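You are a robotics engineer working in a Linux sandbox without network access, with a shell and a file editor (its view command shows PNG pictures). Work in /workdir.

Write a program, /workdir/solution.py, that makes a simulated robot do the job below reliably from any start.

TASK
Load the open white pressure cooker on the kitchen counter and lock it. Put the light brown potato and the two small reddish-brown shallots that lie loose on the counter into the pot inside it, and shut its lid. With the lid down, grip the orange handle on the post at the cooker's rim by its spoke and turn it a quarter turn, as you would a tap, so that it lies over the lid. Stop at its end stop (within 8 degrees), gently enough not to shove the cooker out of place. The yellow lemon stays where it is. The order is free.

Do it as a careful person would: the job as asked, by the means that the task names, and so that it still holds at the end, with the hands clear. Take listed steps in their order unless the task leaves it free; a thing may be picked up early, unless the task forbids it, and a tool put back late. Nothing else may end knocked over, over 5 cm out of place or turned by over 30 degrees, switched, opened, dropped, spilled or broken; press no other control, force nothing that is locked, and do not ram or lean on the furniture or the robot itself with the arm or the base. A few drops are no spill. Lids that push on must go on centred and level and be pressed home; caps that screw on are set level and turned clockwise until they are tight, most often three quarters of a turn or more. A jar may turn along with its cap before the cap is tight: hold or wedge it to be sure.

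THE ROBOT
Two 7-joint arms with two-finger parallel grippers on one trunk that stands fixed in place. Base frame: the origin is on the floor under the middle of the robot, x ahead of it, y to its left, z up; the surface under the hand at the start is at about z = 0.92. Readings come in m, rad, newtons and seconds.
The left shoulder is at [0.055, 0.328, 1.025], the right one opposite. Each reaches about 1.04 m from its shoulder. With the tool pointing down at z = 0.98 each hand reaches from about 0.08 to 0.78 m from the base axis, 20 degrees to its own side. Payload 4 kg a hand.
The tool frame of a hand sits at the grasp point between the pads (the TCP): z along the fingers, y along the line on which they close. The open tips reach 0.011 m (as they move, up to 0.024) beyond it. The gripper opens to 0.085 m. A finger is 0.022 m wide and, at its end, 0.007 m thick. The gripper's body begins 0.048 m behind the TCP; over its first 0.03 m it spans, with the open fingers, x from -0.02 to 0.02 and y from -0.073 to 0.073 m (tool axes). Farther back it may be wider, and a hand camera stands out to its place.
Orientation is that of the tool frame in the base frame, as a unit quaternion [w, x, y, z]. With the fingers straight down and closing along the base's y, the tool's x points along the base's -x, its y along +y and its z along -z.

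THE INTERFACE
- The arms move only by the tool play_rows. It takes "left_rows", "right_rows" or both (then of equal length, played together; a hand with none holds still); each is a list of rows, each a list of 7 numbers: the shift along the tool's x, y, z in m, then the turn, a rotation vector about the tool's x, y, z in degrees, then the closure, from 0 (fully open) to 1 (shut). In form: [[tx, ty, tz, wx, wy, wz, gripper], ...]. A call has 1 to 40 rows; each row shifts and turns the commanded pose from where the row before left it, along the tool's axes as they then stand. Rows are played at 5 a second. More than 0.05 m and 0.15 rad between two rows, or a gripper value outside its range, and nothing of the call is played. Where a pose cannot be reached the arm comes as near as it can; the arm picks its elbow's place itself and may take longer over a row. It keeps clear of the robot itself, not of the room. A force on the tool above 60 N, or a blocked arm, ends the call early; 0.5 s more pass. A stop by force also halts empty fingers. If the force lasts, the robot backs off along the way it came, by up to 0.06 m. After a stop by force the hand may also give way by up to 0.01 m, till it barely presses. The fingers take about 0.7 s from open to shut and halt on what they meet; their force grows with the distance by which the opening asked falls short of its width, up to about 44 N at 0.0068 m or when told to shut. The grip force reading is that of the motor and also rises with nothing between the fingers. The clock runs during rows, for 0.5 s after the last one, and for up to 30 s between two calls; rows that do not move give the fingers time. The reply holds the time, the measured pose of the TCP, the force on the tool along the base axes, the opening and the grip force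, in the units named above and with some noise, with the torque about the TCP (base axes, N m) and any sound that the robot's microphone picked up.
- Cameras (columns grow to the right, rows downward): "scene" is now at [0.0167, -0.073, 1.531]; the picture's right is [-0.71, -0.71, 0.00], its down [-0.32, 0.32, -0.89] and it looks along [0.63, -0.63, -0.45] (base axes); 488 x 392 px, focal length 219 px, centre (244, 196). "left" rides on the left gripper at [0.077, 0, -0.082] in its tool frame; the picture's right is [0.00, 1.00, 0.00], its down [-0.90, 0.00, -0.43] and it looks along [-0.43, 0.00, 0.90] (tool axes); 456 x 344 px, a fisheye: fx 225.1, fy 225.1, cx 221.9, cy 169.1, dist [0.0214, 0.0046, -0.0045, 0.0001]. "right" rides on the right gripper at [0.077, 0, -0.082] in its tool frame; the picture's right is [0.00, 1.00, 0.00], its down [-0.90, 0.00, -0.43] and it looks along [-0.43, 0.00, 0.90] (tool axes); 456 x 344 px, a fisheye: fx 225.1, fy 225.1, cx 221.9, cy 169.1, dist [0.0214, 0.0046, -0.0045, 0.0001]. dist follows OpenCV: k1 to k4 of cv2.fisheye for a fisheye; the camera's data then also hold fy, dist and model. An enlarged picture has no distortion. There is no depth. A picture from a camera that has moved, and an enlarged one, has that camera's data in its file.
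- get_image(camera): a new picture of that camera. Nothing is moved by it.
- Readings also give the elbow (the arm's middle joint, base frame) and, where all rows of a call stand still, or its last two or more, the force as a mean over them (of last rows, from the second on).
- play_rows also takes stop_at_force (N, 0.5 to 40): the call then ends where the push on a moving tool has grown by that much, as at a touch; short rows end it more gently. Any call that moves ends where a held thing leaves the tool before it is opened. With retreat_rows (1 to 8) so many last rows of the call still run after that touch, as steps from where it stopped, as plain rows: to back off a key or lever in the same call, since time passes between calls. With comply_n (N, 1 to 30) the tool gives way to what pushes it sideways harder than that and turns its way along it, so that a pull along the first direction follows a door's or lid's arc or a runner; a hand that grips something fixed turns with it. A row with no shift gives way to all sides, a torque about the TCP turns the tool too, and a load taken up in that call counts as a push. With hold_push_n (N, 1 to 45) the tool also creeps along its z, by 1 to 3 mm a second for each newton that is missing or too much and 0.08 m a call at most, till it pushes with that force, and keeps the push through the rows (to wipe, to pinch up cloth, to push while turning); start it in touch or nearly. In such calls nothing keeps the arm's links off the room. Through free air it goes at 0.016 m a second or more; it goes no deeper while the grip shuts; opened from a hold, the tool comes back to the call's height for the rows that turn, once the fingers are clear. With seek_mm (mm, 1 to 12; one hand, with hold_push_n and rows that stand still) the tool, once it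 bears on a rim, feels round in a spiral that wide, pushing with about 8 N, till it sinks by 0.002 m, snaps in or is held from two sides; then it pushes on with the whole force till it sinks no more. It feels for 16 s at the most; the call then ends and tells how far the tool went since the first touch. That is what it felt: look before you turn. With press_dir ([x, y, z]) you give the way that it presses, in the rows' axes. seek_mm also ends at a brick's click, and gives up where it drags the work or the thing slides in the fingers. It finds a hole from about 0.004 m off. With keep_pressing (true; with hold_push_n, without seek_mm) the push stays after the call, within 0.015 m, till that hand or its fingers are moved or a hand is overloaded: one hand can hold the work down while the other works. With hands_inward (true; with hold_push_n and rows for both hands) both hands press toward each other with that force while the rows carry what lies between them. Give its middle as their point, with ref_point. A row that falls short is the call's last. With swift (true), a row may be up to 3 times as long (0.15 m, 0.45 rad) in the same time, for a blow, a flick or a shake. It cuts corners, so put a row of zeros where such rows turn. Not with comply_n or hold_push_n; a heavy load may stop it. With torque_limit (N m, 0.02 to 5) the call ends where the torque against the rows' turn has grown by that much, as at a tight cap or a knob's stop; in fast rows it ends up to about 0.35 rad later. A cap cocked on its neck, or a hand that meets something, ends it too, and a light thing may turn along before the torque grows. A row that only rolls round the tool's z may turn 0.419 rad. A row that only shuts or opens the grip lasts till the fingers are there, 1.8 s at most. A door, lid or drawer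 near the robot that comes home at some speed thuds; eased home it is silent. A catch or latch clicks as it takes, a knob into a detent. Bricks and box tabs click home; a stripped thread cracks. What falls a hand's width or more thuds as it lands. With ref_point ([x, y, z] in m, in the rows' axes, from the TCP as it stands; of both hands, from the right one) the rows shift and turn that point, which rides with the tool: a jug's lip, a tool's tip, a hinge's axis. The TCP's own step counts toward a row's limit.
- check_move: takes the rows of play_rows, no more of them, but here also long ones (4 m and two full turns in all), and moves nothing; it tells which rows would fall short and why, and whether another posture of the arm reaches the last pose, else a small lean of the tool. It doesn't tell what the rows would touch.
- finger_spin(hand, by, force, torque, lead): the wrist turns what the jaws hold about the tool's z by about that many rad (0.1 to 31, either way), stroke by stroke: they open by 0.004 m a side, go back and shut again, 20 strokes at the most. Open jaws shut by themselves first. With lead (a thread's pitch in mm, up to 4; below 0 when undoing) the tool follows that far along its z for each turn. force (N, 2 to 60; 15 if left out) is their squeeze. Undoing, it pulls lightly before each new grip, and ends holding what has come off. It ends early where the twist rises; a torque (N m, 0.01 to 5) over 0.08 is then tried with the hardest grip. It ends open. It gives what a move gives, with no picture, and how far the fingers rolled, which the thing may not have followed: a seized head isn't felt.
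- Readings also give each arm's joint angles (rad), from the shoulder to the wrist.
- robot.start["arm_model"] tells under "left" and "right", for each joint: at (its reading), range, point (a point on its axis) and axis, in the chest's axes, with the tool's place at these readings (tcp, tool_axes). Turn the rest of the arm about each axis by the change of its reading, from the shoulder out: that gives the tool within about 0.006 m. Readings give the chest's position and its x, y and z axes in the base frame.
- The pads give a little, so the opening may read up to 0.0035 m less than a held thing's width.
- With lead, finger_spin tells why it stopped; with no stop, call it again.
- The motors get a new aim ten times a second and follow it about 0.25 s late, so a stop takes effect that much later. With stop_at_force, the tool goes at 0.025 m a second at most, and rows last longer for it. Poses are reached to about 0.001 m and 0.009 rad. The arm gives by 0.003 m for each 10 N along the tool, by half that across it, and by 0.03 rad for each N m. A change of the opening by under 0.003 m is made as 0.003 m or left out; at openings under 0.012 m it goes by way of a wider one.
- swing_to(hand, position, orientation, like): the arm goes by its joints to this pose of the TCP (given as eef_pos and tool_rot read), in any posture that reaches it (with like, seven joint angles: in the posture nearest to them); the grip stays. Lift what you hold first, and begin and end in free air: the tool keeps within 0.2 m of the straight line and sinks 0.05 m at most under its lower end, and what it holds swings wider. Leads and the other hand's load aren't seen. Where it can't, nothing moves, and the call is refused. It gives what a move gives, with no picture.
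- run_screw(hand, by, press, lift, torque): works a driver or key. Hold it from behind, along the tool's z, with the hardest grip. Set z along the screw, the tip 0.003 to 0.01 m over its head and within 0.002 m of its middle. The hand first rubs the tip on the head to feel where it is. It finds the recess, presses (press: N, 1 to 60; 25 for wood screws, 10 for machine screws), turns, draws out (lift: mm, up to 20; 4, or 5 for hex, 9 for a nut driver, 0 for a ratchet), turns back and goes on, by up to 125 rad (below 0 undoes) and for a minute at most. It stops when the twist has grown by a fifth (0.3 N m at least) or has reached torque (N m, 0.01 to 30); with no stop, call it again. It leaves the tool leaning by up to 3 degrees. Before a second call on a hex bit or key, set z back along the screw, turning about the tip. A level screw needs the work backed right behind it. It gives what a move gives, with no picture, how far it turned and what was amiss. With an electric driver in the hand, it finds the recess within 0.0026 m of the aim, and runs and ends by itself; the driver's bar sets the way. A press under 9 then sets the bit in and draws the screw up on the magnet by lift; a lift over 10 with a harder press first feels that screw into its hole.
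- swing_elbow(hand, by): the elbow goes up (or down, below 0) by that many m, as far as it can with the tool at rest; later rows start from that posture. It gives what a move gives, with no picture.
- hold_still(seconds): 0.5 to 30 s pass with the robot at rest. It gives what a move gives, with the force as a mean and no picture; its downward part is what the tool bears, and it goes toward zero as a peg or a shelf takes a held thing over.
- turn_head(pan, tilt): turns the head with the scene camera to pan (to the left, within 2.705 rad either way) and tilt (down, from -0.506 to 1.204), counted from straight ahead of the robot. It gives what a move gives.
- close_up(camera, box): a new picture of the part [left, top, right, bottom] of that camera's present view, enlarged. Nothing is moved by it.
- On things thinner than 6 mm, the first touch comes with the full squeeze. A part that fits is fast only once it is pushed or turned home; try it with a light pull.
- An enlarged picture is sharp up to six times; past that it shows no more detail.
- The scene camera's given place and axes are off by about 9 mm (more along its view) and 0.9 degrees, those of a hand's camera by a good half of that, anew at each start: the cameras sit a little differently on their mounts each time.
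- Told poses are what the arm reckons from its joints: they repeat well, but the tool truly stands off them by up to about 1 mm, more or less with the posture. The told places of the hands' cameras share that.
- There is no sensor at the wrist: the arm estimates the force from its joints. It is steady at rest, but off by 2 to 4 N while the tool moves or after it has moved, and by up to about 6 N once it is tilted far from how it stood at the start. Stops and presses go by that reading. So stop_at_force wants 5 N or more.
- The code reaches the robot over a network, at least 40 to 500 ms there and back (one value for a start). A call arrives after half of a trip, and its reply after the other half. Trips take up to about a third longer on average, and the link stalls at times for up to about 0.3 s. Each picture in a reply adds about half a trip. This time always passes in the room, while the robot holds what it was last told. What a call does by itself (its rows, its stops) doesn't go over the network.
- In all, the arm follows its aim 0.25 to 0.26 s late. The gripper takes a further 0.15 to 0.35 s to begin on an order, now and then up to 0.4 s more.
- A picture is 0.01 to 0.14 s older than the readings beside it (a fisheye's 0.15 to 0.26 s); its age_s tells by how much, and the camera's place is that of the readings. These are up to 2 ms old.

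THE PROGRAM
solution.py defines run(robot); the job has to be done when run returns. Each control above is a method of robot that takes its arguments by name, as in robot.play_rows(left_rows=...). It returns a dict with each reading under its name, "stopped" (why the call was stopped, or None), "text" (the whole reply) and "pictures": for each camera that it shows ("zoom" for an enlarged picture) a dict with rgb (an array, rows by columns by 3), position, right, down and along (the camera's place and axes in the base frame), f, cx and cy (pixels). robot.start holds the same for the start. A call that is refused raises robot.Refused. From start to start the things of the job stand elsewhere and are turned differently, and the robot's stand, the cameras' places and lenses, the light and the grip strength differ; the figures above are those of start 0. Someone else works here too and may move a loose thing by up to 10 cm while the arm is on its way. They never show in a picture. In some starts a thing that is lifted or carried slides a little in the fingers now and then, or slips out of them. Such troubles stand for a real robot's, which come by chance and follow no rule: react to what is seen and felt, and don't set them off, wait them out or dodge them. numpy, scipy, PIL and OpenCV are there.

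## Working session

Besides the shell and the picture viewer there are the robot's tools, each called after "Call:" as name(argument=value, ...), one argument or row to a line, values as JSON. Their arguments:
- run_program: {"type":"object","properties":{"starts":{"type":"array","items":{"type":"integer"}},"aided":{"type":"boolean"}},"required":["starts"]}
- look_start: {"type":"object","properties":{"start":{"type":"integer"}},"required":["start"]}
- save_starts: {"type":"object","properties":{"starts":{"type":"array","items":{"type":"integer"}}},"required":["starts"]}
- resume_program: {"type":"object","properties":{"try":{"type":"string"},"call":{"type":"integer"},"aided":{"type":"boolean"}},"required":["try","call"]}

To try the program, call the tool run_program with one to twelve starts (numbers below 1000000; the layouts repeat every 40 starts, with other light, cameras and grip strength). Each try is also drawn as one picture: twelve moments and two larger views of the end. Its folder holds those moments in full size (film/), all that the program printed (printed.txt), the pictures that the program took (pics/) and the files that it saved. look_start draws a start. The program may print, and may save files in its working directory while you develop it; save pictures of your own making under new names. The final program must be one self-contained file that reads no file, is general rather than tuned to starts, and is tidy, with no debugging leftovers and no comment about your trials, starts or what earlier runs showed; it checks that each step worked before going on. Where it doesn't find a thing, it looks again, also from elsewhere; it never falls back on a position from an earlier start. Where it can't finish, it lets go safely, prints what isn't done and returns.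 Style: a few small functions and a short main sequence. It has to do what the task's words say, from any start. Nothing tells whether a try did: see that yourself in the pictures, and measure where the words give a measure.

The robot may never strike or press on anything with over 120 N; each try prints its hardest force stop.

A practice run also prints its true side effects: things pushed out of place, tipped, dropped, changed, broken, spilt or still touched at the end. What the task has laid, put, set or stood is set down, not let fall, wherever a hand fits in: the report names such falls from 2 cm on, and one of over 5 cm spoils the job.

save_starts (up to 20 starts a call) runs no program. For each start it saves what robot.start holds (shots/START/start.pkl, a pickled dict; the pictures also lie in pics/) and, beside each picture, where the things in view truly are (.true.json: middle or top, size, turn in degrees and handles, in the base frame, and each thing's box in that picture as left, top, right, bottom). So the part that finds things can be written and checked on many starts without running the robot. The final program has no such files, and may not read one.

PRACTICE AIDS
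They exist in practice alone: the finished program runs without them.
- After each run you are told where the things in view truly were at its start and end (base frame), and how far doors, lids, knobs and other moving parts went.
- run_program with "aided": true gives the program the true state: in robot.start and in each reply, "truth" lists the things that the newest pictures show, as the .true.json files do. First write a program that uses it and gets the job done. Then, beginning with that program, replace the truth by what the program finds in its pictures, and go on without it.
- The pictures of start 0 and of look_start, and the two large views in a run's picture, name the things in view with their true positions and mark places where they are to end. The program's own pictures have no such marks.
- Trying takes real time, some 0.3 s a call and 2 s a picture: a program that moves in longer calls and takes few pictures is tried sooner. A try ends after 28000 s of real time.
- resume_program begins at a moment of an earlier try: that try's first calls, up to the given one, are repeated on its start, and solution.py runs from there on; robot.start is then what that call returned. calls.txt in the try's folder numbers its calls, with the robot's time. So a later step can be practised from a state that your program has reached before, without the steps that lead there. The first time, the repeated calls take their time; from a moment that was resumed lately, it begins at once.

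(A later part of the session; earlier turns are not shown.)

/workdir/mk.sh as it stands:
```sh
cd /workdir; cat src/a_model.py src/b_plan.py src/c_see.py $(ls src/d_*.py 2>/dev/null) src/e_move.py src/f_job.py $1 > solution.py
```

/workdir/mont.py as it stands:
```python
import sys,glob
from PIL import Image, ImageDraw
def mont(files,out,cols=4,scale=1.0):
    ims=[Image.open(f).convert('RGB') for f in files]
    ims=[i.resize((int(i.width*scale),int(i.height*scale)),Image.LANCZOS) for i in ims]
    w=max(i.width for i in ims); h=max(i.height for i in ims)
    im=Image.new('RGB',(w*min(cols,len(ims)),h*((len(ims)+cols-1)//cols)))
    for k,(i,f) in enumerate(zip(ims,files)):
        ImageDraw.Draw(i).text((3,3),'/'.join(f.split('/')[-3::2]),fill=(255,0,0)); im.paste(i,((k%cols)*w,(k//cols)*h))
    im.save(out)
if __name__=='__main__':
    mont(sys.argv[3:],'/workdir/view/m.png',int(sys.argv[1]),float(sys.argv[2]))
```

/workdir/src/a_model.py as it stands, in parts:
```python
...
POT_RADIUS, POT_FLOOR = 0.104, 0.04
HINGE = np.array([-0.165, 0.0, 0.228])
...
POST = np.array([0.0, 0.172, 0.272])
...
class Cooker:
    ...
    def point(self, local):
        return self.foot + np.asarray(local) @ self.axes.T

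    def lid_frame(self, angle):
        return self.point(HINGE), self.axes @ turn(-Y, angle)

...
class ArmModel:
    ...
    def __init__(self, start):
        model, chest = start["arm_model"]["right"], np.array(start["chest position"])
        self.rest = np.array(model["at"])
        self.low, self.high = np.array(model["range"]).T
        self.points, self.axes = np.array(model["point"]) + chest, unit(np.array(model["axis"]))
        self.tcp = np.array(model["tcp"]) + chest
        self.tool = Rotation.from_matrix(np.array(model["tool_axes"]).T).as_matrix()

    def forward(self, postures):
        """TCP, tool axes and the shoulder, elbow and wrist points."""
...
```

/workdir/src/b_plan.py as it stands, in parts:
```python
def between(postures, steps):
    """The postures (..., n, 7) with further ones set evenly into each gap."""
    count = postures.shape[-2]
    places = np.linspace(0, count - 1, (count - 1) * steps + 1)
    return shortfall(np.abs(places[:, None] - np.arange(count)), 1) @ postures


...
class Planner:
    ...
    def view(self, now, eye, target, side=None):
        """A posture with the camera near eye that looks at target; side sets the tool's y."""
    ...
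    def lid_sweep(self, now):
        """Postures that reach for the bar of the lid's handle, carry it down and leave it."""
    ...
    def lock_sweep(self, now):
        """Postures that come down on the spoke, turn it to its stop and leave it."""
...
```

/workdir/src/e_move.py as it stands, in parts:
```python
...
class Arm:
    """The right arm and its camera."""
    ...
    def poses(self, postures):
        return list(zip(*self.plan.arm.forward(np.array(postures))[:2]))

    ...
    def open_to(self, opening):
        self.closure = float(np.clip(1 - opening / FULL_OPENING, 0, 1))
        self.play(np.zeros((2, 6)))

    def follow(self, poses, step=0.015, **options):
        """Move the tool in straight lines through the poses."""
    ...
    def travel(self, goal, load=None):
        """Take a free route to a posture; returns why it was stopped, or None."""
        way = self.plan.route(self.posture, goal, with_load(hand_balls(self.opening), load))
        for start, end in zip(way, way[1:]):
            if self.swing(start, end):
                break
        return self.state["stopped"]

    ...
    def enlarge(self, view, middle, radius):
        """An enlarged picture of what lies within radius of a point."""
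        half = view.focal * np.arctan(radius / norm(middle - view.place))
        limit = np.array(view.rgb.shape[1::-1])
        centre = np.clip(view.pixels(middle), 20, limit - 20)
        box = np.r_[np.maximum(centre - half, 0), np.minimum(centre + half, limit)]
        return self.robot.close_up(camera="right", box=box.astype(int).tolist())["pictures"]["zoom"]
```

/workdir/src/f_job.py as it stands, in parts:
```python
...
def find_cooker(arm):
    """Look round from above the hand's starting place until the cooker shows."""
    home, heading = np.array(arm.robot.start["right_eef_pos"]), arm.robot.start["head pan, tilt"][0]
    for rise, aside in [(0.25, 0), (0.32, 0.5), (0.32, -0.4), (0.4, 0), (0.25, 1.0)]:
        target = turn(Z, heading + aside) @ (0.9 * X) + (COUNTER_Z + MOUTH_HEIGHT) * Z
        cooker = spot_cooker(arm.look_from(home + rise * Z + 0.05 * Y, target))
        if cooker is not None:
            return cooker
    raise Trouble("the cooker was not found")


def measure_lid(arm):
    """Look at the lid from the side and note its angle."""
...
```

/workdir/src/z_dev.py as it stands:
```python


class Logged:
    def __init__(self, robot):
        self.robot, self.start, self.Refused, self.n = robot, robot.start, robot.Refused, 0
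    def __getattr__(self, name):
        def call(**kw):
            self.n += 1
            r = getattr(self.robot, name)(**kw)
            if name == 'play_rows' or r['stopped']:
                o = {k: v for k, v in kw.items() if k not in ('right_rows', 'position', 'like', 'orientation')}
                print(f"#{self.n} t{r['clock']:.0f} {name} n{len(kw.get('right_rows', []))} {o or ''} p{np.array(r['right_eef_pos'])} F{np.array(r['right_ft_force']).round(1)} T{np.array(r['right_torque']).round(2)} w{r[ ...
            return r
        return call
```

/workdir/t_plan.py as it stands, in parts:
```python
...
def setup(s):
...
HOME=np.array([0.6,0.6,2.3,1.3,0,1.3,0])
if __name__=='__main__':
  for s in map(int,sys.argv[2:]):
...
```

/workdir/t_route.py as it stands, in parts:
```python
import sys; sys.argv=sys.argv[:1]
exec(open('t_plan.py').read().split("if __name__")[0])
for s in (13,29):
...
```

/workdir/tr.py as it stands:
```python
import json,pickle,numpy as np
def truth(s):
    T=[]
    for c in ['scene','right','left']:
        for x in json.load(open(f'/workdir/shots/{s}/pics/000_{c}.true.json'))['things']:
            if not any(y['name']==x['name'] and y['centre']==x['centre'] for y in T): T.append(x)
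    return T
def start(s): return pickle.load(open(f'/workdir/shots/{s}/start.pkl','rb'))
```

Call:
run_program(
  starts=[0],
)

```text
start 0: the program ran to its end; ended at 256 s after 115 calls; force stops 0; side effects: none; picture: runs/010_start0/film.png
truly, at the start (base frame, m): potato middle [0.79, -0.401, 0.942], turned 164.0 degrees; cooker pot middle [0.566, -0.707, 1.041], turned 135.0 degrees; shallot middle [0.302, -0.493, 0.934], turned 102.0 degrees; shallot middle [0.56, -0.318, 0.934], turned -165.0 degrees; pressure cooker lid middle [0.491, -0.782, 1.304], turned to 64.9 degrees (shut 0.0, open 85.0); pressure cooker lid lock middle [0.429, -0.6, 1.183], turned to 0.0 degrees (shut 0.0, open 90.0); lemon middle [0.686, -0.224, 0.944]; pressure cooker middle [0.563, -0.71, 1.032], turned 135.0 degrees
truly, at the end (base frame, m): potato middle [0.567, -0.685, 0.981], turned 82.0 degrees; cooker pot middle [0.566, -0.707, 1.041], turned 135.0 degrees; shallot middle [0.518, -0.747, 0.972], turned -178.0 degrees; shallot middle [0.62, -0.735, 0.972], turned 12.0 degrees; pressure cooker lid middle [0.491, -0.782, 1.304], turned to 64.8 degrees (shut 0.0, open 85.0); pressure cooker lid lock middle [0.429, -0.6, 1.183], turned to 0.0 degrees (shut 0.0, open 90.0); pressure cooker middle [0.563, -0.71, 1.032], turned 135.0 degrees
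truly, parts that move: pressure cooker lid turns from 0 (shut) to 85 (open) degrees: 64.9 at the start, 64.8 to 64.9 on the way, 64.8 at the end; pressure cooker lid lock turns from 0 (shut) to 90 (open) degrees: 0 at the start, 0 to 0 on the way, 0 at the end; pressure cooker programme dial turns from 0 (shut) to 210 (open) degrees: 0 at the start, 0 to 0 on the way, 0 at the end; pressure cooker start button slides from 0 (shut) to 2 (open) mm: -0 at the start, -0 to -0 on the way, -0 at the end
 p[ 0.6113 -0.724   0.9894] F[ 0.6 -2.8  1.2] T[0.44 0.12 0.12] w0.0299 g44 stopped in row 5 (right hand): the force on the tool changed by as much as was asked; the commanded pose now lies on the row's line, as far along as the tool got 
laid Thing(kind='shallot', middle=array([ 0.6141, -0.7277,  0.9786]), axis=array([-0.9294, -0.3692, -0.    ])) [-0.0022 -0.0013  0.0027]
#83 t178 play_rows n2  p[ 0.6114 -0.7236  0.9904] F[ 0.3 -3.   3.4] T[0.38 0.19 0.07] w0.0484 g0  
#84 t183 play_rows n24  p[ 0.6195 -0.7122  1.2096] F[ 1.9 -0.5  2.3] T[ 0.06  0.33 -0.16] w0.0480 g0  
in pot [Thing(kind='shallot', middle=array([ 0.6218, -0.733 ,  0.9743]), axis=array([0.9825, 0.1864, 0.    ])), Thing(kind='shallot', middle=array([ 0.5208, -0.7453,  0.9743]), axis=array([0.9937, 0.1123, 0.    ]))]
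#91 t201 play_rows n2  p[ 0.5433 -0.608   1.2158] F[ 2.3 -1.4 -0.3] T[ 0.02  0.3  -0.09] w0.0851 g0  
seen [('potato', array([ 0.7928, -0.4008]), 156)]
grasp cost 0.1183437184370929 tilt 25.401942868583635
#97 t211 play_rows n1  p[ 0.7461 -0.3869  1.0454] F[-0.2 -0.8  0.2] T[-0.22  0.04  0.25] w0.0851 g0  
#98 t216 play_rows n8 {'stop_at_force': 8} p[ 0.7908 -0.401   0.9465] F[-0.8 -1.7  0.4] T[-0.04 -0.15  0.18] w0.0851 g0  
#99 t218 play_rows n2  p[ 0.7911 -0.4011  0.9468] F[-0.8 -1.3  0.6] T[-0.02 -0.2   0.22] w0.0532 g43  
#102 t222 play_rows n7  p[ 0.7863 -0.4014  1.0075] F[-0.4 -0.3 -1.6] T[-0.24 -0.12  0.12] w0.0532 g44  
stow cost 0.4932201223465076
#108 t242 play_rows n20  p[ 0.5646 -0.7034  1.0243] F[ 1.2 -0.7  0. ] T[ 0.11 -0.05  0.02] w0.0532 g42  
#109 t244 play_rows n5 {'stop_at_force': 6} p[ 0.5664 -0.6931  0.9924] F[ 1.2 -1.  -0.3] T[0.15 0.29 0.01] w0.0532 g42 stopped in row 5 (right hand): the force on the tool changed by as much as was asked; the commanded pose now lies on the row's line, as far along as the tool got 
laid Thing(kind='potato', middle=array([ 0.566 , -0.6935,  0.9892]), axis=array([0.1684, 0.9857, 0.    ])) [-0.0006 -0.0041  0.0029]
#110 t246 play_rows n2  p[ 0.5664 -0.6931  0.9925] F[ 1.3 -1.3 -0.2] T[0.16 0.3  0.  ] w0.0715 g0  
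#111 t251 play_rows n24  p[ 0.5785 -0.6998  1.2061] F[ 0.7 -1.9  1.2] T[0.28 0.06 0.14] w0.0715 g0  
in pot [Thing(kind='shallot', middle=array([ 0.6218, -0.733 ,  0.9743]), axis=array([0.9748, 0.2231, 0.    ])), Thing(kind='shallot', middle=array([ 0.52  , -0.746 ,  0.9743]), axis=array([0.9993, 0.0375, 0.    ])), Thing(kind='potato', middle=array([ 0.568 , -0.6855,  0.9839]), axis=array([0.2581, 0.9661, 0.    ]))]
```

```bash
cd /workdir; cut -c1-230 runs/010_start0/printed.txt | head -40; ls runs/010_start0/pics/*.png | tr '\n' ' '; python3 mont.py 4 1 $(ls runs/010_start0/pics/*.png | tail -15 | head -12)
```

```text
cooker Cooker(foot=array([ 0.5666, -0.7058,  0.9203]), yaw=np.float64(0.7923312285088573), lid=np.float64(1.0471975511965976), lock=np.float64(0.0)) [ 0.0014  0.0023 -0.0024  0.0034  0.0046 -0.0001]
lid 64.75 0.6749474607711676
seen [('lemon', array([ 0.688, -0.222]), 124), ('shallot', array([ 0.3045, -0.4925]), 96), ('potato', array([ 0.7882, -0.4015]), 163), ('shallot', array([ 0.5595, -0.3175]), 15)]
#39 t72 play_rows n2  p[ 0.3571 -0.3432  1.2332] F[ 0.5 -1.2  1.4] T[0.24 0.08 0.09] w0.0651 g0  
seen [('shallot', array([ 0.303 , -0.4948]), 99), ('shallot', array([ 0.5565, -0.319 ]), 24)]
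grasp cost 0.41205153775514886 tilt 0.12473832492297382
#43 t77 play_rows n1  p[ 0.3022 -0.4944  1.0554] F[ 0.6 -0.2 -0.5] T[0.01 0.22 0.13] w0.0651 g0  
#44 t82 play_rows n8 {'stop_at_force': 8} p[ 0.3035 -0.4954  0.9459] F[1.4 1.4 0.7] T[-0.31  0.19  0.16] w0.0651 g0  
#45 t84 play_rows n2  p[ 0.3035 -0.4954  0.9461] F[1.6 1.1 0.9] T[-0.27  0.23  0.16] w0.0304 g44  
#48 t87 play_rows n6  p[ 0.3039 -0.4946  1.0051] F[ 1.  -0.5 -2.1] T[0.05 0.19 0.07] w0.0304 g44  
stow cost 0.4642767869374757
#55 t110 play_rows n20  p[ 0.5224 -0.7293  1.0295] F[ 1.6 -0.6  0.4] T[0.08 0.1  0.09] w0.0304 g44  
#56 t112 play_rows n5 {'stop_at_force': 6} p[ 0.5202 -0.7287  0.9891] F[ 2.4 -0.6  0. ] T[-0.11  0.25  0.02] w0.0304 g44 stopped in row 5 (right hand): the force on the tool changed by as much as was asked; the commanded pose now 
laid Thing(kind='shallot', middle=array([ 0.5168, -0.732 ,  0.9783]), axis=array([-0.9983,  0.0582,  0.    ])) [ 0.0016 -0.0014  0.0024]
#57 t114 play_rows n2  p[ 0.5205 -0.7287  0.9897] F[ 2.  -2.2  1.4] T[0.01 0.21 0.  ] w0.0488 g0  
#58 t120 play_rows n24  p[ 0.531  -0.7177  1.2115] F[ 0.2 -2.5  2. ] T[ 0.35 -0.05 -0.09] w0.0488 g0  
in pot [Thing(kind='shallot', middle=array([ 0.52  , -0.7453,  0.9743]), axis=array([0.9972, 0.0749, 0.    ]))]
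#63 t132 play_rows n2  p[ 0.5427 -0.6074  1.2156] F[ 1.  -2.7 -0.4] T[0.19 0.04 0.2 ] w0.0649 g0  
seen [('shallot', array([ 0.5595, -0.3168]), 19), ('shallot', array([ 0.4445, -0.242 ]), 159)]
grasp cost 0.3812558714407533 tilt 0.022433873916142582
#69 t141 play_rows n1  p[ 0.5592 -0.3169  1.0555] F[ 1.5 -0.6 -1.1] T[0.22 0.35 0.12] w0.0649 g0  
#70 t146 play_rows n8 {'stop_at_force': 8} p[ 0.5594 -0.3165  0.945 ] F[-0.8 -0.6  1. ] T[0.06 0.02 0.15] w0.0649 g0  
#71 t148 play_rows n2  p[ 0.5593 -0.3168  0.946 ] F[-1.  -1.2  0.5] T[ 0.15 -0.01  0.11] w0.0299 g44  
#74 t151 play_rows n6  p[ 0.5583 -0.3164  1.0055] F[ 0.6  0.2 -0.9] T[-0.03  0.09  0.08] w0.0299 g44  
stow cost 0.5373413562543581
#81 t173 play_rows n20  p[ 0.6089 -0.7242  1.0285] F[ 0.  -0.6  1.2] T[ 0.03 -0.01  0.06] w0.0299 g44  
#82 t176 play_rows n5 {'stop_at_force': 6} p[ 0.6113 -0.724   0.9894] F[ 0.6 -2.8  1.2] T[0.44 0.12 0.12] w0.0299 g44 stopped in row 5 (right hand): the force on the tool changed by as much as was asked; the commanded pose now lie
laid Thing(kind='shallot', middle=array([ 0.6141, -0.7277,  0.9786]), axis=array([-0.9294, -0.3692, -0.    ])) [-0.0022 -0.0013  0.0027]
#83 t178 play_rows n2  p[ 0.6114 -0.7236  0.9904] F[ 0.3 -3.   3.4] T[0.38 0.19 0.07] w0.0484 g0  
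#84 t183 play_rows n24  p[ 0.6195 -0.7122  1.2096] F[ 1.9 -0.5  2.3] T[ 0.06  0.33 -0.16] w0.0480 g0  
in pot [Thing(kind='shallot', middle=array([ 0.6218, -0.733 ,  0.9743]), axis=array([0.9825, 0.1864, 0.    ])), Thing(kind='shallot', middle=array([ 0.5208, -0.7453,  0.9743]), axis=array([0.9937, 0.1123, 0.    ]))]
#91 t201 play_rows n2  p[ 0.5433 -0.608   1.2158] F[ 2.3 -1.4 -0.3] T[ 0.02  0.3  -0.09] w0.0851 g0  
seen [('potato', array([ 0.7928, -0.4008]), 156)]
grasp cost 0.1183437184370929 tilt 25.401942868583635
#97 t211 play_rows n1  p[ 0.7461 -0.3869  1.0454] F[-0.2 -0.8  0.2] T[-0.22  0.04  0.25] w0.0851 g0  
#98 t216 play_rows n8 {'stop_at_force': 8} p[ 0.7908 -0.401   0.9465] F[-0.8 -1.7  0.4] T[-0.04 -0.15  0.18] w0.0851 g0  
#99 t218 play_rows n2  p[ 0.7911 -0.4011  0.9468] F[-0.8 -1.3  0.6] T[-0.02 -0.2   0.22] w0.0532 g43  
#102 t222 play_rows n7  p[ 0.7863 -0.4014  1.0075] F[-0.4 -0.3 -1.6] T[-0.24 -0.12  0.12] w0.0532 g44  
stow cost 0.4932201223465076
#108 t242 play_rows n20  p[ 0.5646 -0.7034  1.0243] F[ 1.2 -0.7  0. ] T[ 0.11 -0.05  0.02] w0.0532 g42  
runs/010_start0/pics/000_left.png runs/010_start0/pics/000_right.png runs/010_start0/pics/000_scene.png runs/010_start0/pics/005_right.png runs/010_start0/pics/009_right.png runs/010_start0/pics/010_zoom.png runs/010_start0/pics/017_right.png runs/010_start0/pics/018_zoom.png runs/010_start0/pics/022_right.png runs/010_start0/pics/023_zoom.png runs/010_start0/pics/031_right.png runs/010_start0/pics/032_zoom.png runs/010_start0/pics/040_right.png runs/010_start0/pics/041_zoom.png runs/010_start0/pics/049_right.png runs/010_start0/pics/054_right.png runs/010_start0/pics/061_right.png runs/010_start0/pics/070_right.png runs/010_start0/pics/079_right.png runs/010_start0/pics/080_zoom.png runs/010_start0/pics/088_right.png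 runs/010_start0/pics/094_right.png runs/010_start0/pics/102_right.png runs/010_start0/pics/114_right.png runs/010_start0/pics/115_zoom.png runs/010_start0/pics/122_right.png runs/010_start0/pics/128_right.png runs/010_start0/pics/135_right.png runs/010_start0/pics/143_right.png runs/010_start0/pics/144_zoom.png 
```

View /workdir/view/m.png

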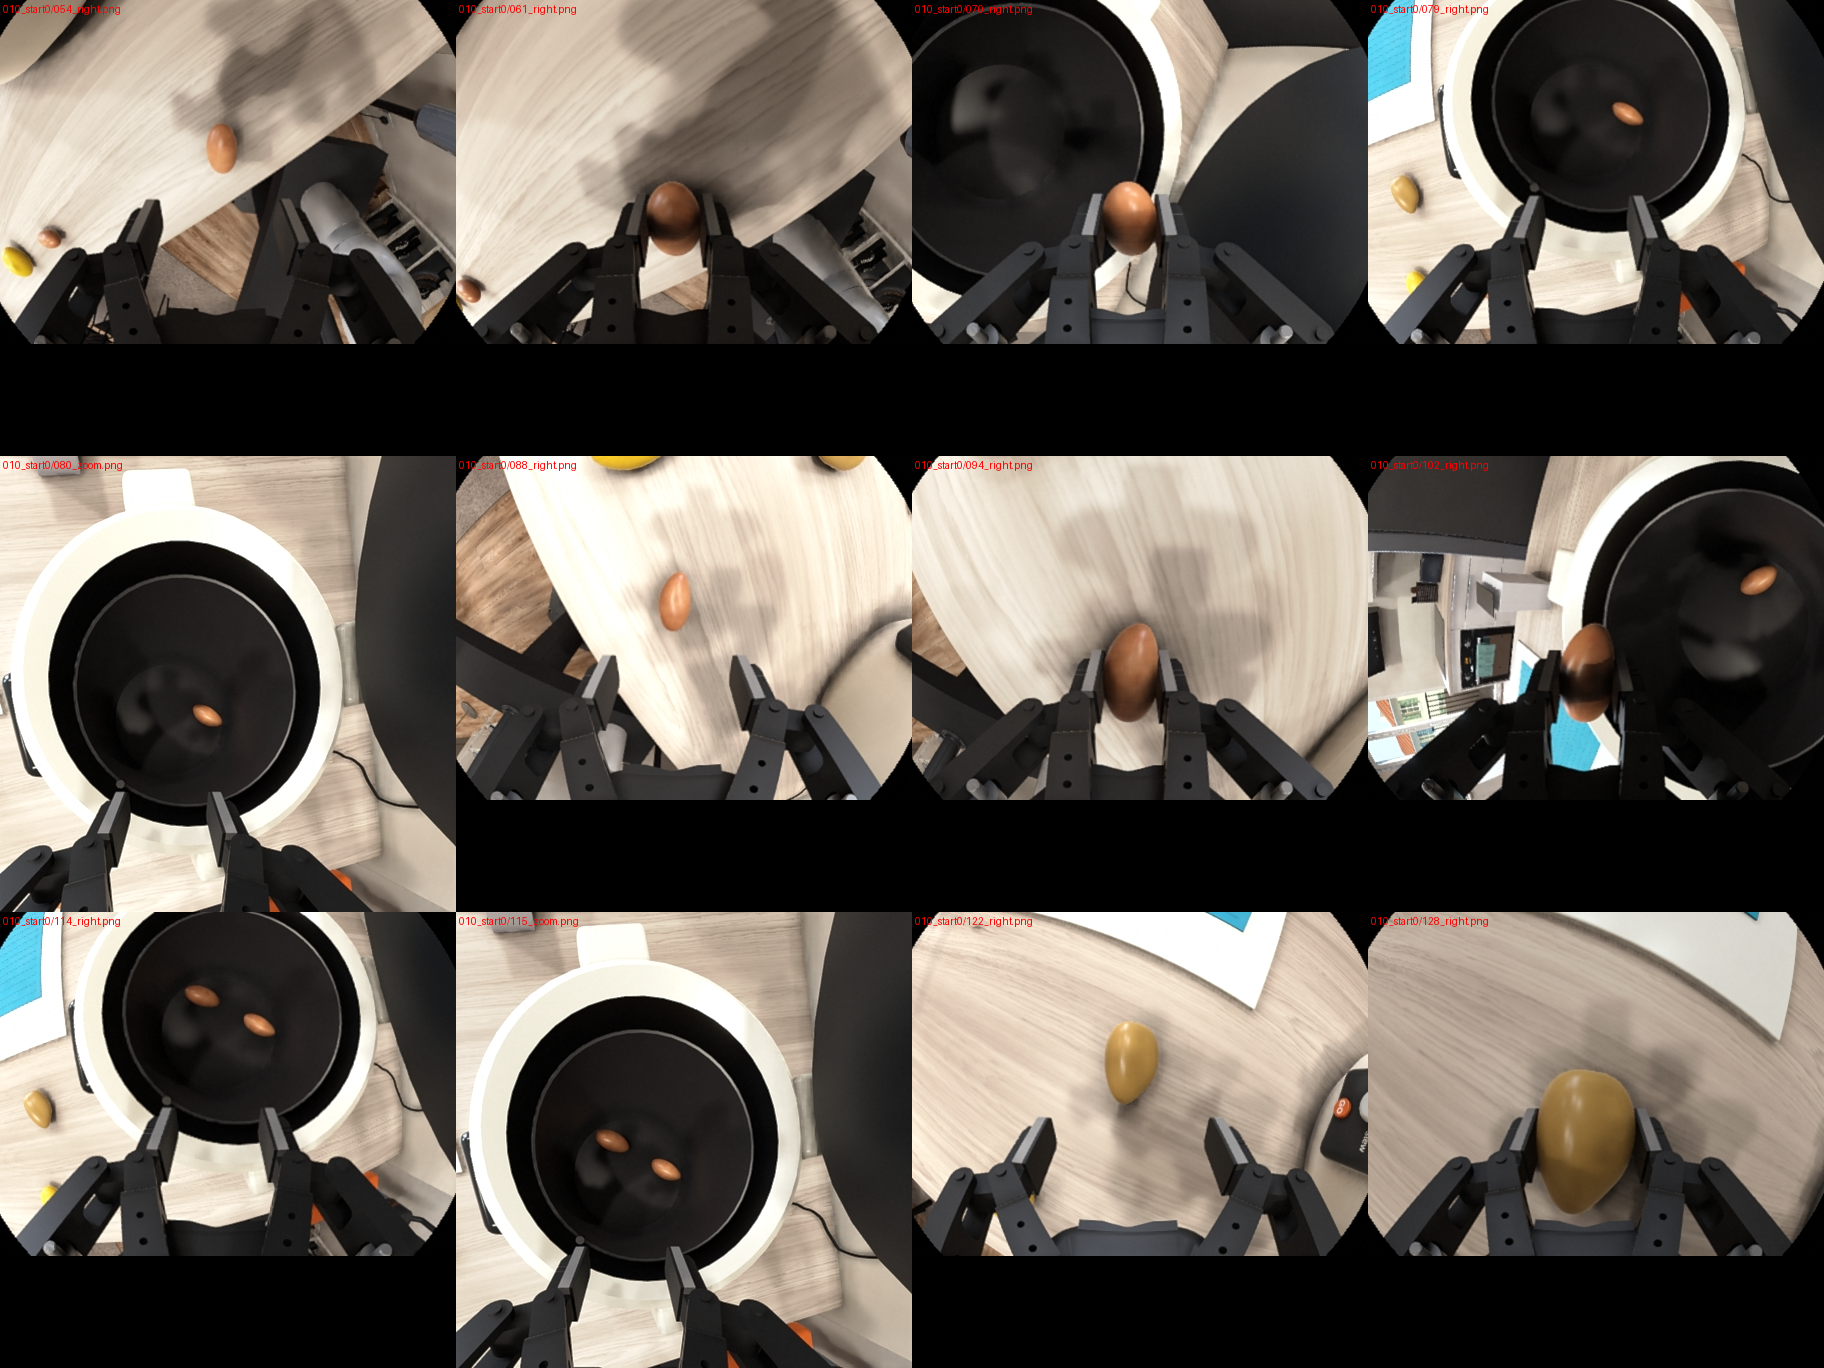

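```bash
cd /workdir; tail -3 runs/010_start0/calls.txt; cat >> src/f_job.py <<'E'


def shut_lid(arm):
    cooker = arm.plan.cooker
    postures, cost = arm.plan.lid_sweep(arm.posture)
    print("lid cost", cost)
    way = arm.poses(between(postures[1:4], 8))
    arm.open_to(0.045)
    arm.travel(postures[0])
    arm.view()
    arm.follow(way[:1], stop_at_force=8)
    arm.open_to(0)
    arm.view()
    for i in range(1, 17, 2):
        arm.follow(way[i:i + 2], step=0.01)
    arm.view()
    arm.open_to(0.045)
    arm.follow(arm.poses(postures[4:]))
    cooker.lid = 0
    measure_lid(arm)


def lock_lid(arm):
    cooker = arm.plan.cooker
    postures, cost = arm.plan.lock_sweep(arm.posture)
    print("lock cost", cost)
    way = arm.poses(between(postures[1:4], 8))
    arm.open_to(0.045)
    arm.travel(postures[0])
    arm.enlarge(arm.view(), cooker.point(POST), 0.08)
    arm.follow(way[:1], stop_at_force=8)
    arm.open_to(0)
    arm.view()
    for i in range(1, 17, 2):
        arm.follow(way[i:i + 2], step=0.01)
    arm.view()
    arm.open_to(0.045)
    arm.follow(arm.poses(postures[4:]))
    arm.view()
E
cat > mkres.py <<'E'
# usage: mkres.py run_folder start  -> src/z_res.py with resume(robot) that rebuilds the Arm
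import sys,re; from tr import *
run,s=sys.argv[1],int(sys.argv[2]); st=start(s)
keep={k:st[k] for k in('arm_model','chest position','right_eef_pos','head pan, tilt')}
keep=json.loads(json.dumps(keep,default=lambda a:np.asarray(a).tolist()))
line=[l for l in open(f'runs/{run}/printed.txt') if l.startswith('cooker')][0]
n=[float(x) for x in re.findall(r'-?\d+\.\d*',line.replace('float64',''))]
open('src/z_res.py','w').write(f'''

def resume(robot, lid):
    np.set_printoptions(precision=4,suppress=True,linewidth=200)
    r=Logged(robot); now=robot.start; r.start={{**now,**{keep!r}}}
    arm=Arm(r); arm.state=robot.hold_still(seconds=0.5); arm.mount=np.array({n[-6:]})
    arm.plan.cooker=Cooker(np.array({n[:3]}),{n[3]},np.radians(lid)); arm.closure=1-arm.opening/0.085
    return arm
''')
E
python3 mkres.py 010_start0 0; cat > src/z_t2.py <<'E'


def run(robot):
    arm=resume(robot,64.75)
    shut_lid(arm)
    lock_lid(arm)
E
sh mk.sh "src/z_dev.py src/z_res.py src/z_t2.py"; python3 -c "import solution"
```

```text
113 255.1 s hold_still
114 255.2 s get_image
115 255.4 s close_up
```

Call:
resume_program(
  try="010_start0",
  call=115,
)

```text
start 0: the program ran to its end; ended at 351 s after 55 calls; force stops 0; side effects: none; picture: runs/011_start0/film.png
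truly, at the start (base frame, m): potato middle [0.79, -0.401, 0.942], turned 164.0 degrees; cooker pot middle [0.566, -0.707, 1.041], turned 135.0 degrees; shallot middle [0.302, -0.493, 0.934], turned 102.0 degrees; shallot middle [0.56, -0.318, 0.934], turned -165.0 degrees; pressure cooker lid middle [0.491, -0.782, 1.304], turned to 64.9 degrees (shut 0.0, open 85.0); pressure cooker lid lock middle [0.429, -0.6, 1.183], turned to 0.0 degrees (shut 0.0, open 90.0); lemon middle [0.686, -0.224, 0.944]; pressure cooker middle [0.563, -0.71, 1.032], turned 135.0 degrees
truly, at the end (base frame, m): potato middle [0.571, -0.688, 0.981], turned 77.0 degrees; shallot middle [0.627, -0.732, 0.972], turned 11.0 degrees; pressure cooker lid middle [0.571, -0.707, 1.161], turned to -0.0 degrees (shut 0.0, open 85.0); pressure cooker lid lock middle [0.464, -0.6, 1.183], turned to 90.0 degrees (shut 0.0, open 90.0); pressure cooker steam valve middle [0.563, -0.729, 1.199], slid to 0.0 (shut 0.0, open 0.02); pressure cooker middle [0.567, -0.711, 1.032], turned 135.0 degrees; pressure cooker cord middle [0.209, -0.818, 0.951]; book middle [0.185, -0.863, 1.476], turned 135.0 degrees; book middle [0.206, -0.885, 1.478], turned 135.0 degrees
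truly, parts that move: pressure cooker lid turns from 0 (shut) to 85 (open) degrees: 64.9 at the start, -0 to 64.9 on the way, -0 at the end; pressure cooker lid lock turns from 0 (shut) to 90 (open) degrees: 0 at the start, 0 to 90 on the way, 90 at the end; pressure cooker steam valve slides from 0 (shut) to 20 (open) mm: 0 at the start, 0 to 0 on the way, 0 at the end; pressure cooker programme dial turns from 0 (shut) to 210 (open) degrees: 0 at the start, 0 to 0 on the way, 0 at the end; pressure cooker start button slides from 0 (shut) to 2 (open) mm: -0 at the start, -0 to -0 on the way, -0 at the end
.4143] F[-1.5  5.4 22.8] T[-0.62 -0.3   0.09] w0.0141 g44  
#13 t287 play_rows n6  p[ 0.5378 -0.7288  1.3885] F[-0.4  2.6  0.8] T[-0.16 -0.2   0.05] w0.0136 g44 stopped in row 6 (right hand): the arm was blocked; the commanded pose is now the measured one 
#14 t289 play_rows n5  p[ 0.5557 -0.7115  1.373 ] F[ 1.1  7.6 14.1] T[-0.11 -0.4  -0.03] w0.0136 g44  
#15 t290 play_rows n4  p[ 0.5736 -0.6934  1.3527] F[-1.5  5.3  6.8] T[ 0.32 -0.26 -0.26] w0.0136 g44  
#16 t292 play_rows n5  p[ 0.5936 -0.6736  1.3237] F[ 4.7 14.7 14.7] T[-0.58 -0.39 -0.09] w0.0136 g44  
#17 t294 play_rows n5  p[ 0.6096 -0.6593  1.2794] F[20.  22.2 20.2] T[-0.11 -0.21 -0.34] w0.0136 g44  
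#18 t295 play_rows n4  p[ 0.5999 -0.6829  1.2326] F[-3.3 -1.9  1.7] T[-0.05 -0.45 -0.16] w0.0136 g44  
#19 t297 play_rows n7  p[ 0.6327 -0.6369  1.2253] F[ -4.2 -12.6   2.1] T[0.36 0.06 0.07] w0.0136 g44  
#22 t301 play_rows n2  p[ 0.633  -0.6362  1.225 ] F[ 1.5 -1.6  1.8] T[ 0.19 -0.22 -0.02] w0.0449 g0  
#23 t303 play_rows n5  p[ 0.6233 -0.5651  1.2636] F[ 1.1 -1.5  1.5] T[ 0.3  -0.11 -0.04] w0.0449 g0  
lid 1.25 0.40705513547127703
lock cost 2.486675701348183
#31 t320 play_rows n2  p[ 0.3634 -0.4308  1.2699] F[ 2.3 -0.4  2. ] T[ 0.16 -0.04 -0.11] w0.0449 g0  
#37 t329 play_rows n4 {'stop_at_force': 8} p[ 0.4183 -0.6084  1.2112] F[ 1.   0.1 -1.1] T[-0.07  0.15 -0.04] w0.0449 g0  
#38 t330 play_rows n2  p[ 0.4226 -0.6108  1.2131] F[11.4 -7.8  2.7] T[-0.28  0.17  0.34] w0.0209 g44  
#41 t333 play_rows n4  p[ 0.4241 -0.6134  1.2131] F[11.1 -9.9 10. ] T[ 0.23  0.14 -0.48] w0.0205 g44  
#42 t335 play_rows n5  p[ 0.4298 -0.6164  1.2132] F[ 10.4 -13.9  11.2] T[ 0.13 -0.07 -0.5 ] w0.0205 g44  
#43 t336 play_rows n4  p[ 0.4353 -0.6152  1.2134] F[  4.1 -11.8  14.5] T[ 0.07 -0.11 -0.15] w0.0205 g44  
#44 t338 play_rows n4  p[ 0.4413 -0.6156  1.2132] F[ 1.  -7.8 19.8] T[0.19 0.32 0.04] w0.0205 g44  
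#45 t339 play_rows n4  p[ 0.4468 -0.615   1.2131] F[-3.4 -5.4 21.6] T[-0.1   0.56  0.19] w0.0205 g44  
#46 t341 play_rows n4  p[ 0.4523 -0.6134  1.2128] F[-10.4  -3.9  24.2] T[-0.14  0.57  0.44] w0.0205 g44  
#47 t342 play_rows n4  p[ 0.4574 -0.6106  1.2126] F[-20.   -0.9  28.6] T[-0.23  0.57  0.53] w0.0205 g44  
#48 t344 play_rows n4  p[ 0.4687 -0.6055  1.2114] F[-18.5   4.1  28.1] T[-0.2   0.39  0.03] w0.0200 g44  
#51 t348 play_rows n2  p[ 0.4689 -0.6054  1.2114] F[-0.6 -1.   0.9] T[ 0.05 -0.04  0.09] w0.0449 g0  
#52 t349 play_rows n4  p[ 0.4661 -0.605   1.2435] F[ 1.  -1.2 -0.2] T[0.05 0.13 0.11] w0.0444 g0
```

```bash
cd /workdir; cut -c1-200 runs/011_start0/printed.txt | head -8; ls runs/011_start0/pics/*.png | tr '\n' ' '; python3 mont.py 4 1 $(ls runs/011_start0/pics/*.png | tail -12)
```

```text
lid cost 1.8585068160038651
#1 t264 play_rows n2  p[ 0.5429 -0.6078  1.2158] F[ 1.6 -1.2  0.6] T[0.15 0.17 0.04] w0.0455 g0  
#8 t280 play_rows n5 {'stop_at_force': 8} p[ 0.477  -0.7909  1.4243] F[ 0.3 -0.6  1.2] T[-0.15  0.01  0.27] w0.0455 g0  
#9 t282 play_rows n2  p[ 0.4762 -0.7905  1.4244] F[ 0.6 -0.2  1.4] T[-0.12 -0.06 -0.06] w0.0141 g44  
#12 t285 play_rows n6  p[ 0.5064 -0.7604  1.4143] F[-1.5  5.4 22.8] T[-0.62 -0.3   0.09] w0.0141 g44  
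#13 t287 play_rows n6  p[ 0.5378 -0.7288  1.3885] F[-0.4  2.6  0.8] T[-0.16 -0.2   0.05] w0.0136 g44 stopped in row 6 (right hand): the arm was blocked; the commanded pose is now the measured one 
#14 t289 play_rows n5  p[ 0.5557 -0.7115  1.373 ] F[ 1.1  7.6 14.1] T[-0.11 -0.4  -0.03] w0.0136 g44  
#15 t290 play_rows n4  p[ 0.5736 -0.6934  1.3527] F[-1.5  5.3  6.8] T[ 0.32 -0.26 -0.26] w0.0136 g44  
runs/011_start0/pics/145_zoom.png runs/011_start0/pics/154_right.png runs/011_start0/pics/159_right.png runs/011_start0/pics/170_right.png runs/011_start0/pics/179_right.png runs/011_start0/pics/180_zoom.png runs/011_start0/pics/185_right.png runs/011_start0/pics/186_zoom.png runs/011_start0/pics/191_right.png runs/011_start0/pics/201_right.png runs/011_start0/pics/206_right.png 
```

View /workdir/view/m.png

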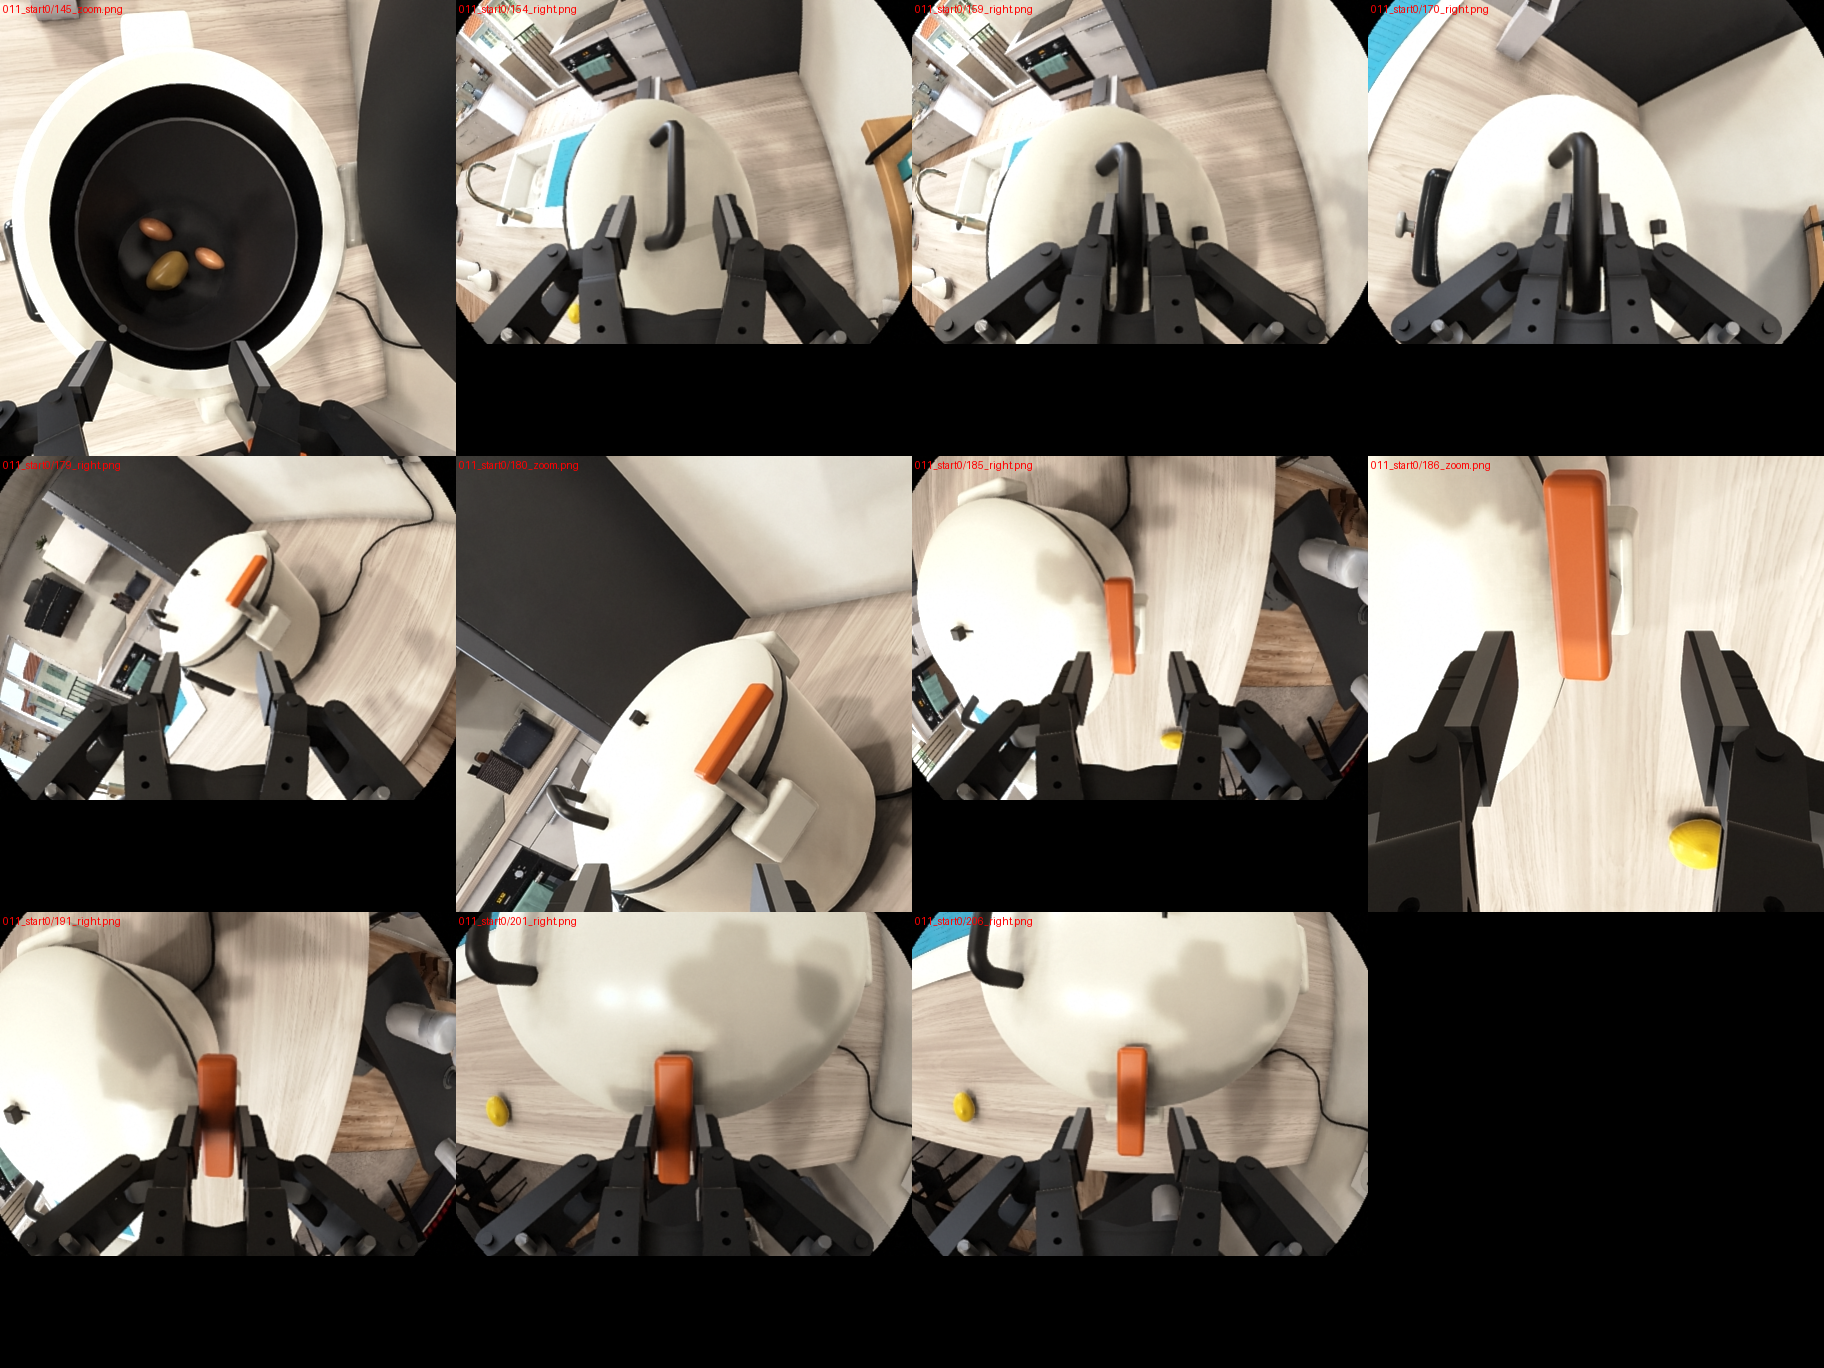

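```bash
cd /workdir; export OMP_NUM_THREADS=1 OPENBLAS_NUM_THREADS=1; cat > t_arc.py <<'E'
import sys; a=sys.argv; sys.argv=a[:1]
exec(open('t_plan.py').read().split("if __name__")[0])
for s in map(int,a[1:]):
    P,now=setup(s); C=P.cooker
    now=P.view(now,C.point((0.03,0.03,0.42)),C.point(POT_FLOOR*Z))
    S,c=P.lid_sweep(now); tcp,ax,j=P.arm.forward(between(S[1:4],8)); l=(tcp-C.point(HINGE))@C.axes
    print(s,'c%.1f'%c,'r',(np.hypot(l[:,0],l[:,2])*1000).round(),'\n',S[1:4])
    g=np.swapaxes(C.lid_frame(C.lid*np.array([1,.5,0]))[1],-1,-2)@ax[::8]; print(' z',*g[:,:,2],'y',*g[:,:,1])
E
python3 t_arc.py 0 1 2 5; tail -n +116 runs/011_start0/calls.txt | head -22 | tr '\n' ';'
```

```text
0 c1.9 r [280. 266. 257. 252. 250. 253. 258. 267. 280. 266. 257. 252. 250. 252. 258. 267. 280.] 
 [[ 1.61 -0.44  2.03  0.62  0.27  1.34 -0.22]
 [ 2.13 -0.38  2.14  0.9   0.93  1.31 -0.45]
 [ 2.57 -0.56  2.31  1.21  1.49  1.48 -0.69]]
 z [-0.44 -0.77 -0.45] [-0.44 -0.77 -0.46] [-0.43 -0.77 -0.47] y [-0.72  0.    0.7 ] [-0.72 -0.    0.69] [-0.73 -0.    0.68]
1 c1.8 r [279. 268. 260. 255. 254. 256. 261. 269. 279. 268. 260. 255. 253. 255. 261. 269. 279.] 
 [[ 1.77 -0.55  2.02  0.48  0.44  1.33 -0.25]
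 [ 2.2  -0.48  2.14  0.79  1.02  1.28 -0.43]
 [ 2.56 -0.63  2.33  1.11  1.54  1.4  -0.64]]
 z [-0.41 -0.8  -0.43] [-0.41 -0.8  -0.44] [-0.41 -0.8  -0.45] y [-0.73  0.    0.68] [-0.74 -0.    0.68] [-0.74 -0.    0.67]
2 c1.8 r [279. 268. 259. 254. 252. 254. 259. 268. 279. 271. 265. 262. 261. 263. 266. 272. 279.] 
 [[-0.47  0.44  0.88  0.56 -0.86  1.34 -0.06]
 [ 0.05  0.61  1.11  0.55 -0.37  1.29 -0.09]
 [ 0.36  0.89  1.25  0.76 -0.03  1.13 -0.09]]
 z [-0.41 -0.8  -0.43] [-0.41 -0.8  -0.44] [-0.41 -0.79 -0.45] y [-0.73  0.    0.68] [-0.74 -0.    0.68] [-0.74 -0.    0.67]
5 c1.7 r [279. 267. 259. 253. 252. 253. 259. 268. 279. 273. 268. 266. 265. 267. 269. 274. 279.] 
 [[-0.16  0.33  1.19  0.81 -0.88  1.31  0.04]
 [ 0.34  0.55  1.4   0.8  -0.42  1.22 -0.02]
 [ 0.55  0.89  1.45  0.97 -0.13  1.08 -0.04]]
 z [-0.41 -0.8  -0.43] [-0.41 -0.8  -0.44] [-0.41 -0.79 -0.45] y [-0.73  0.    0.69] [-0.74 -0.    0.68] [-0.74 -0.    0.67]
116 256.7 s hold_still;117 263.9 s play_rows;118 268.1 s swing_to;119 270.8 s swing_to;120 273.0 s swing_to;121 275.1 s swing_to;122 276.3 s hold_still;123 276.5 s get_image;124 279.8 s play_rows;125 281.6 s play_rows;126 282.8 s hold_still;127 282.9 s get_image;128 284.9 s play_rows;129 287.2 s play_rows;130 288.9 s play_rows;131 290.3 s play_rows;132 292.0 s play_rows;133 293.6 s play_rows;134 295.1 s play_rows;135 297.2 s play_rows;136 298.3 s hold_still;137 298.5 s get_image;
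```

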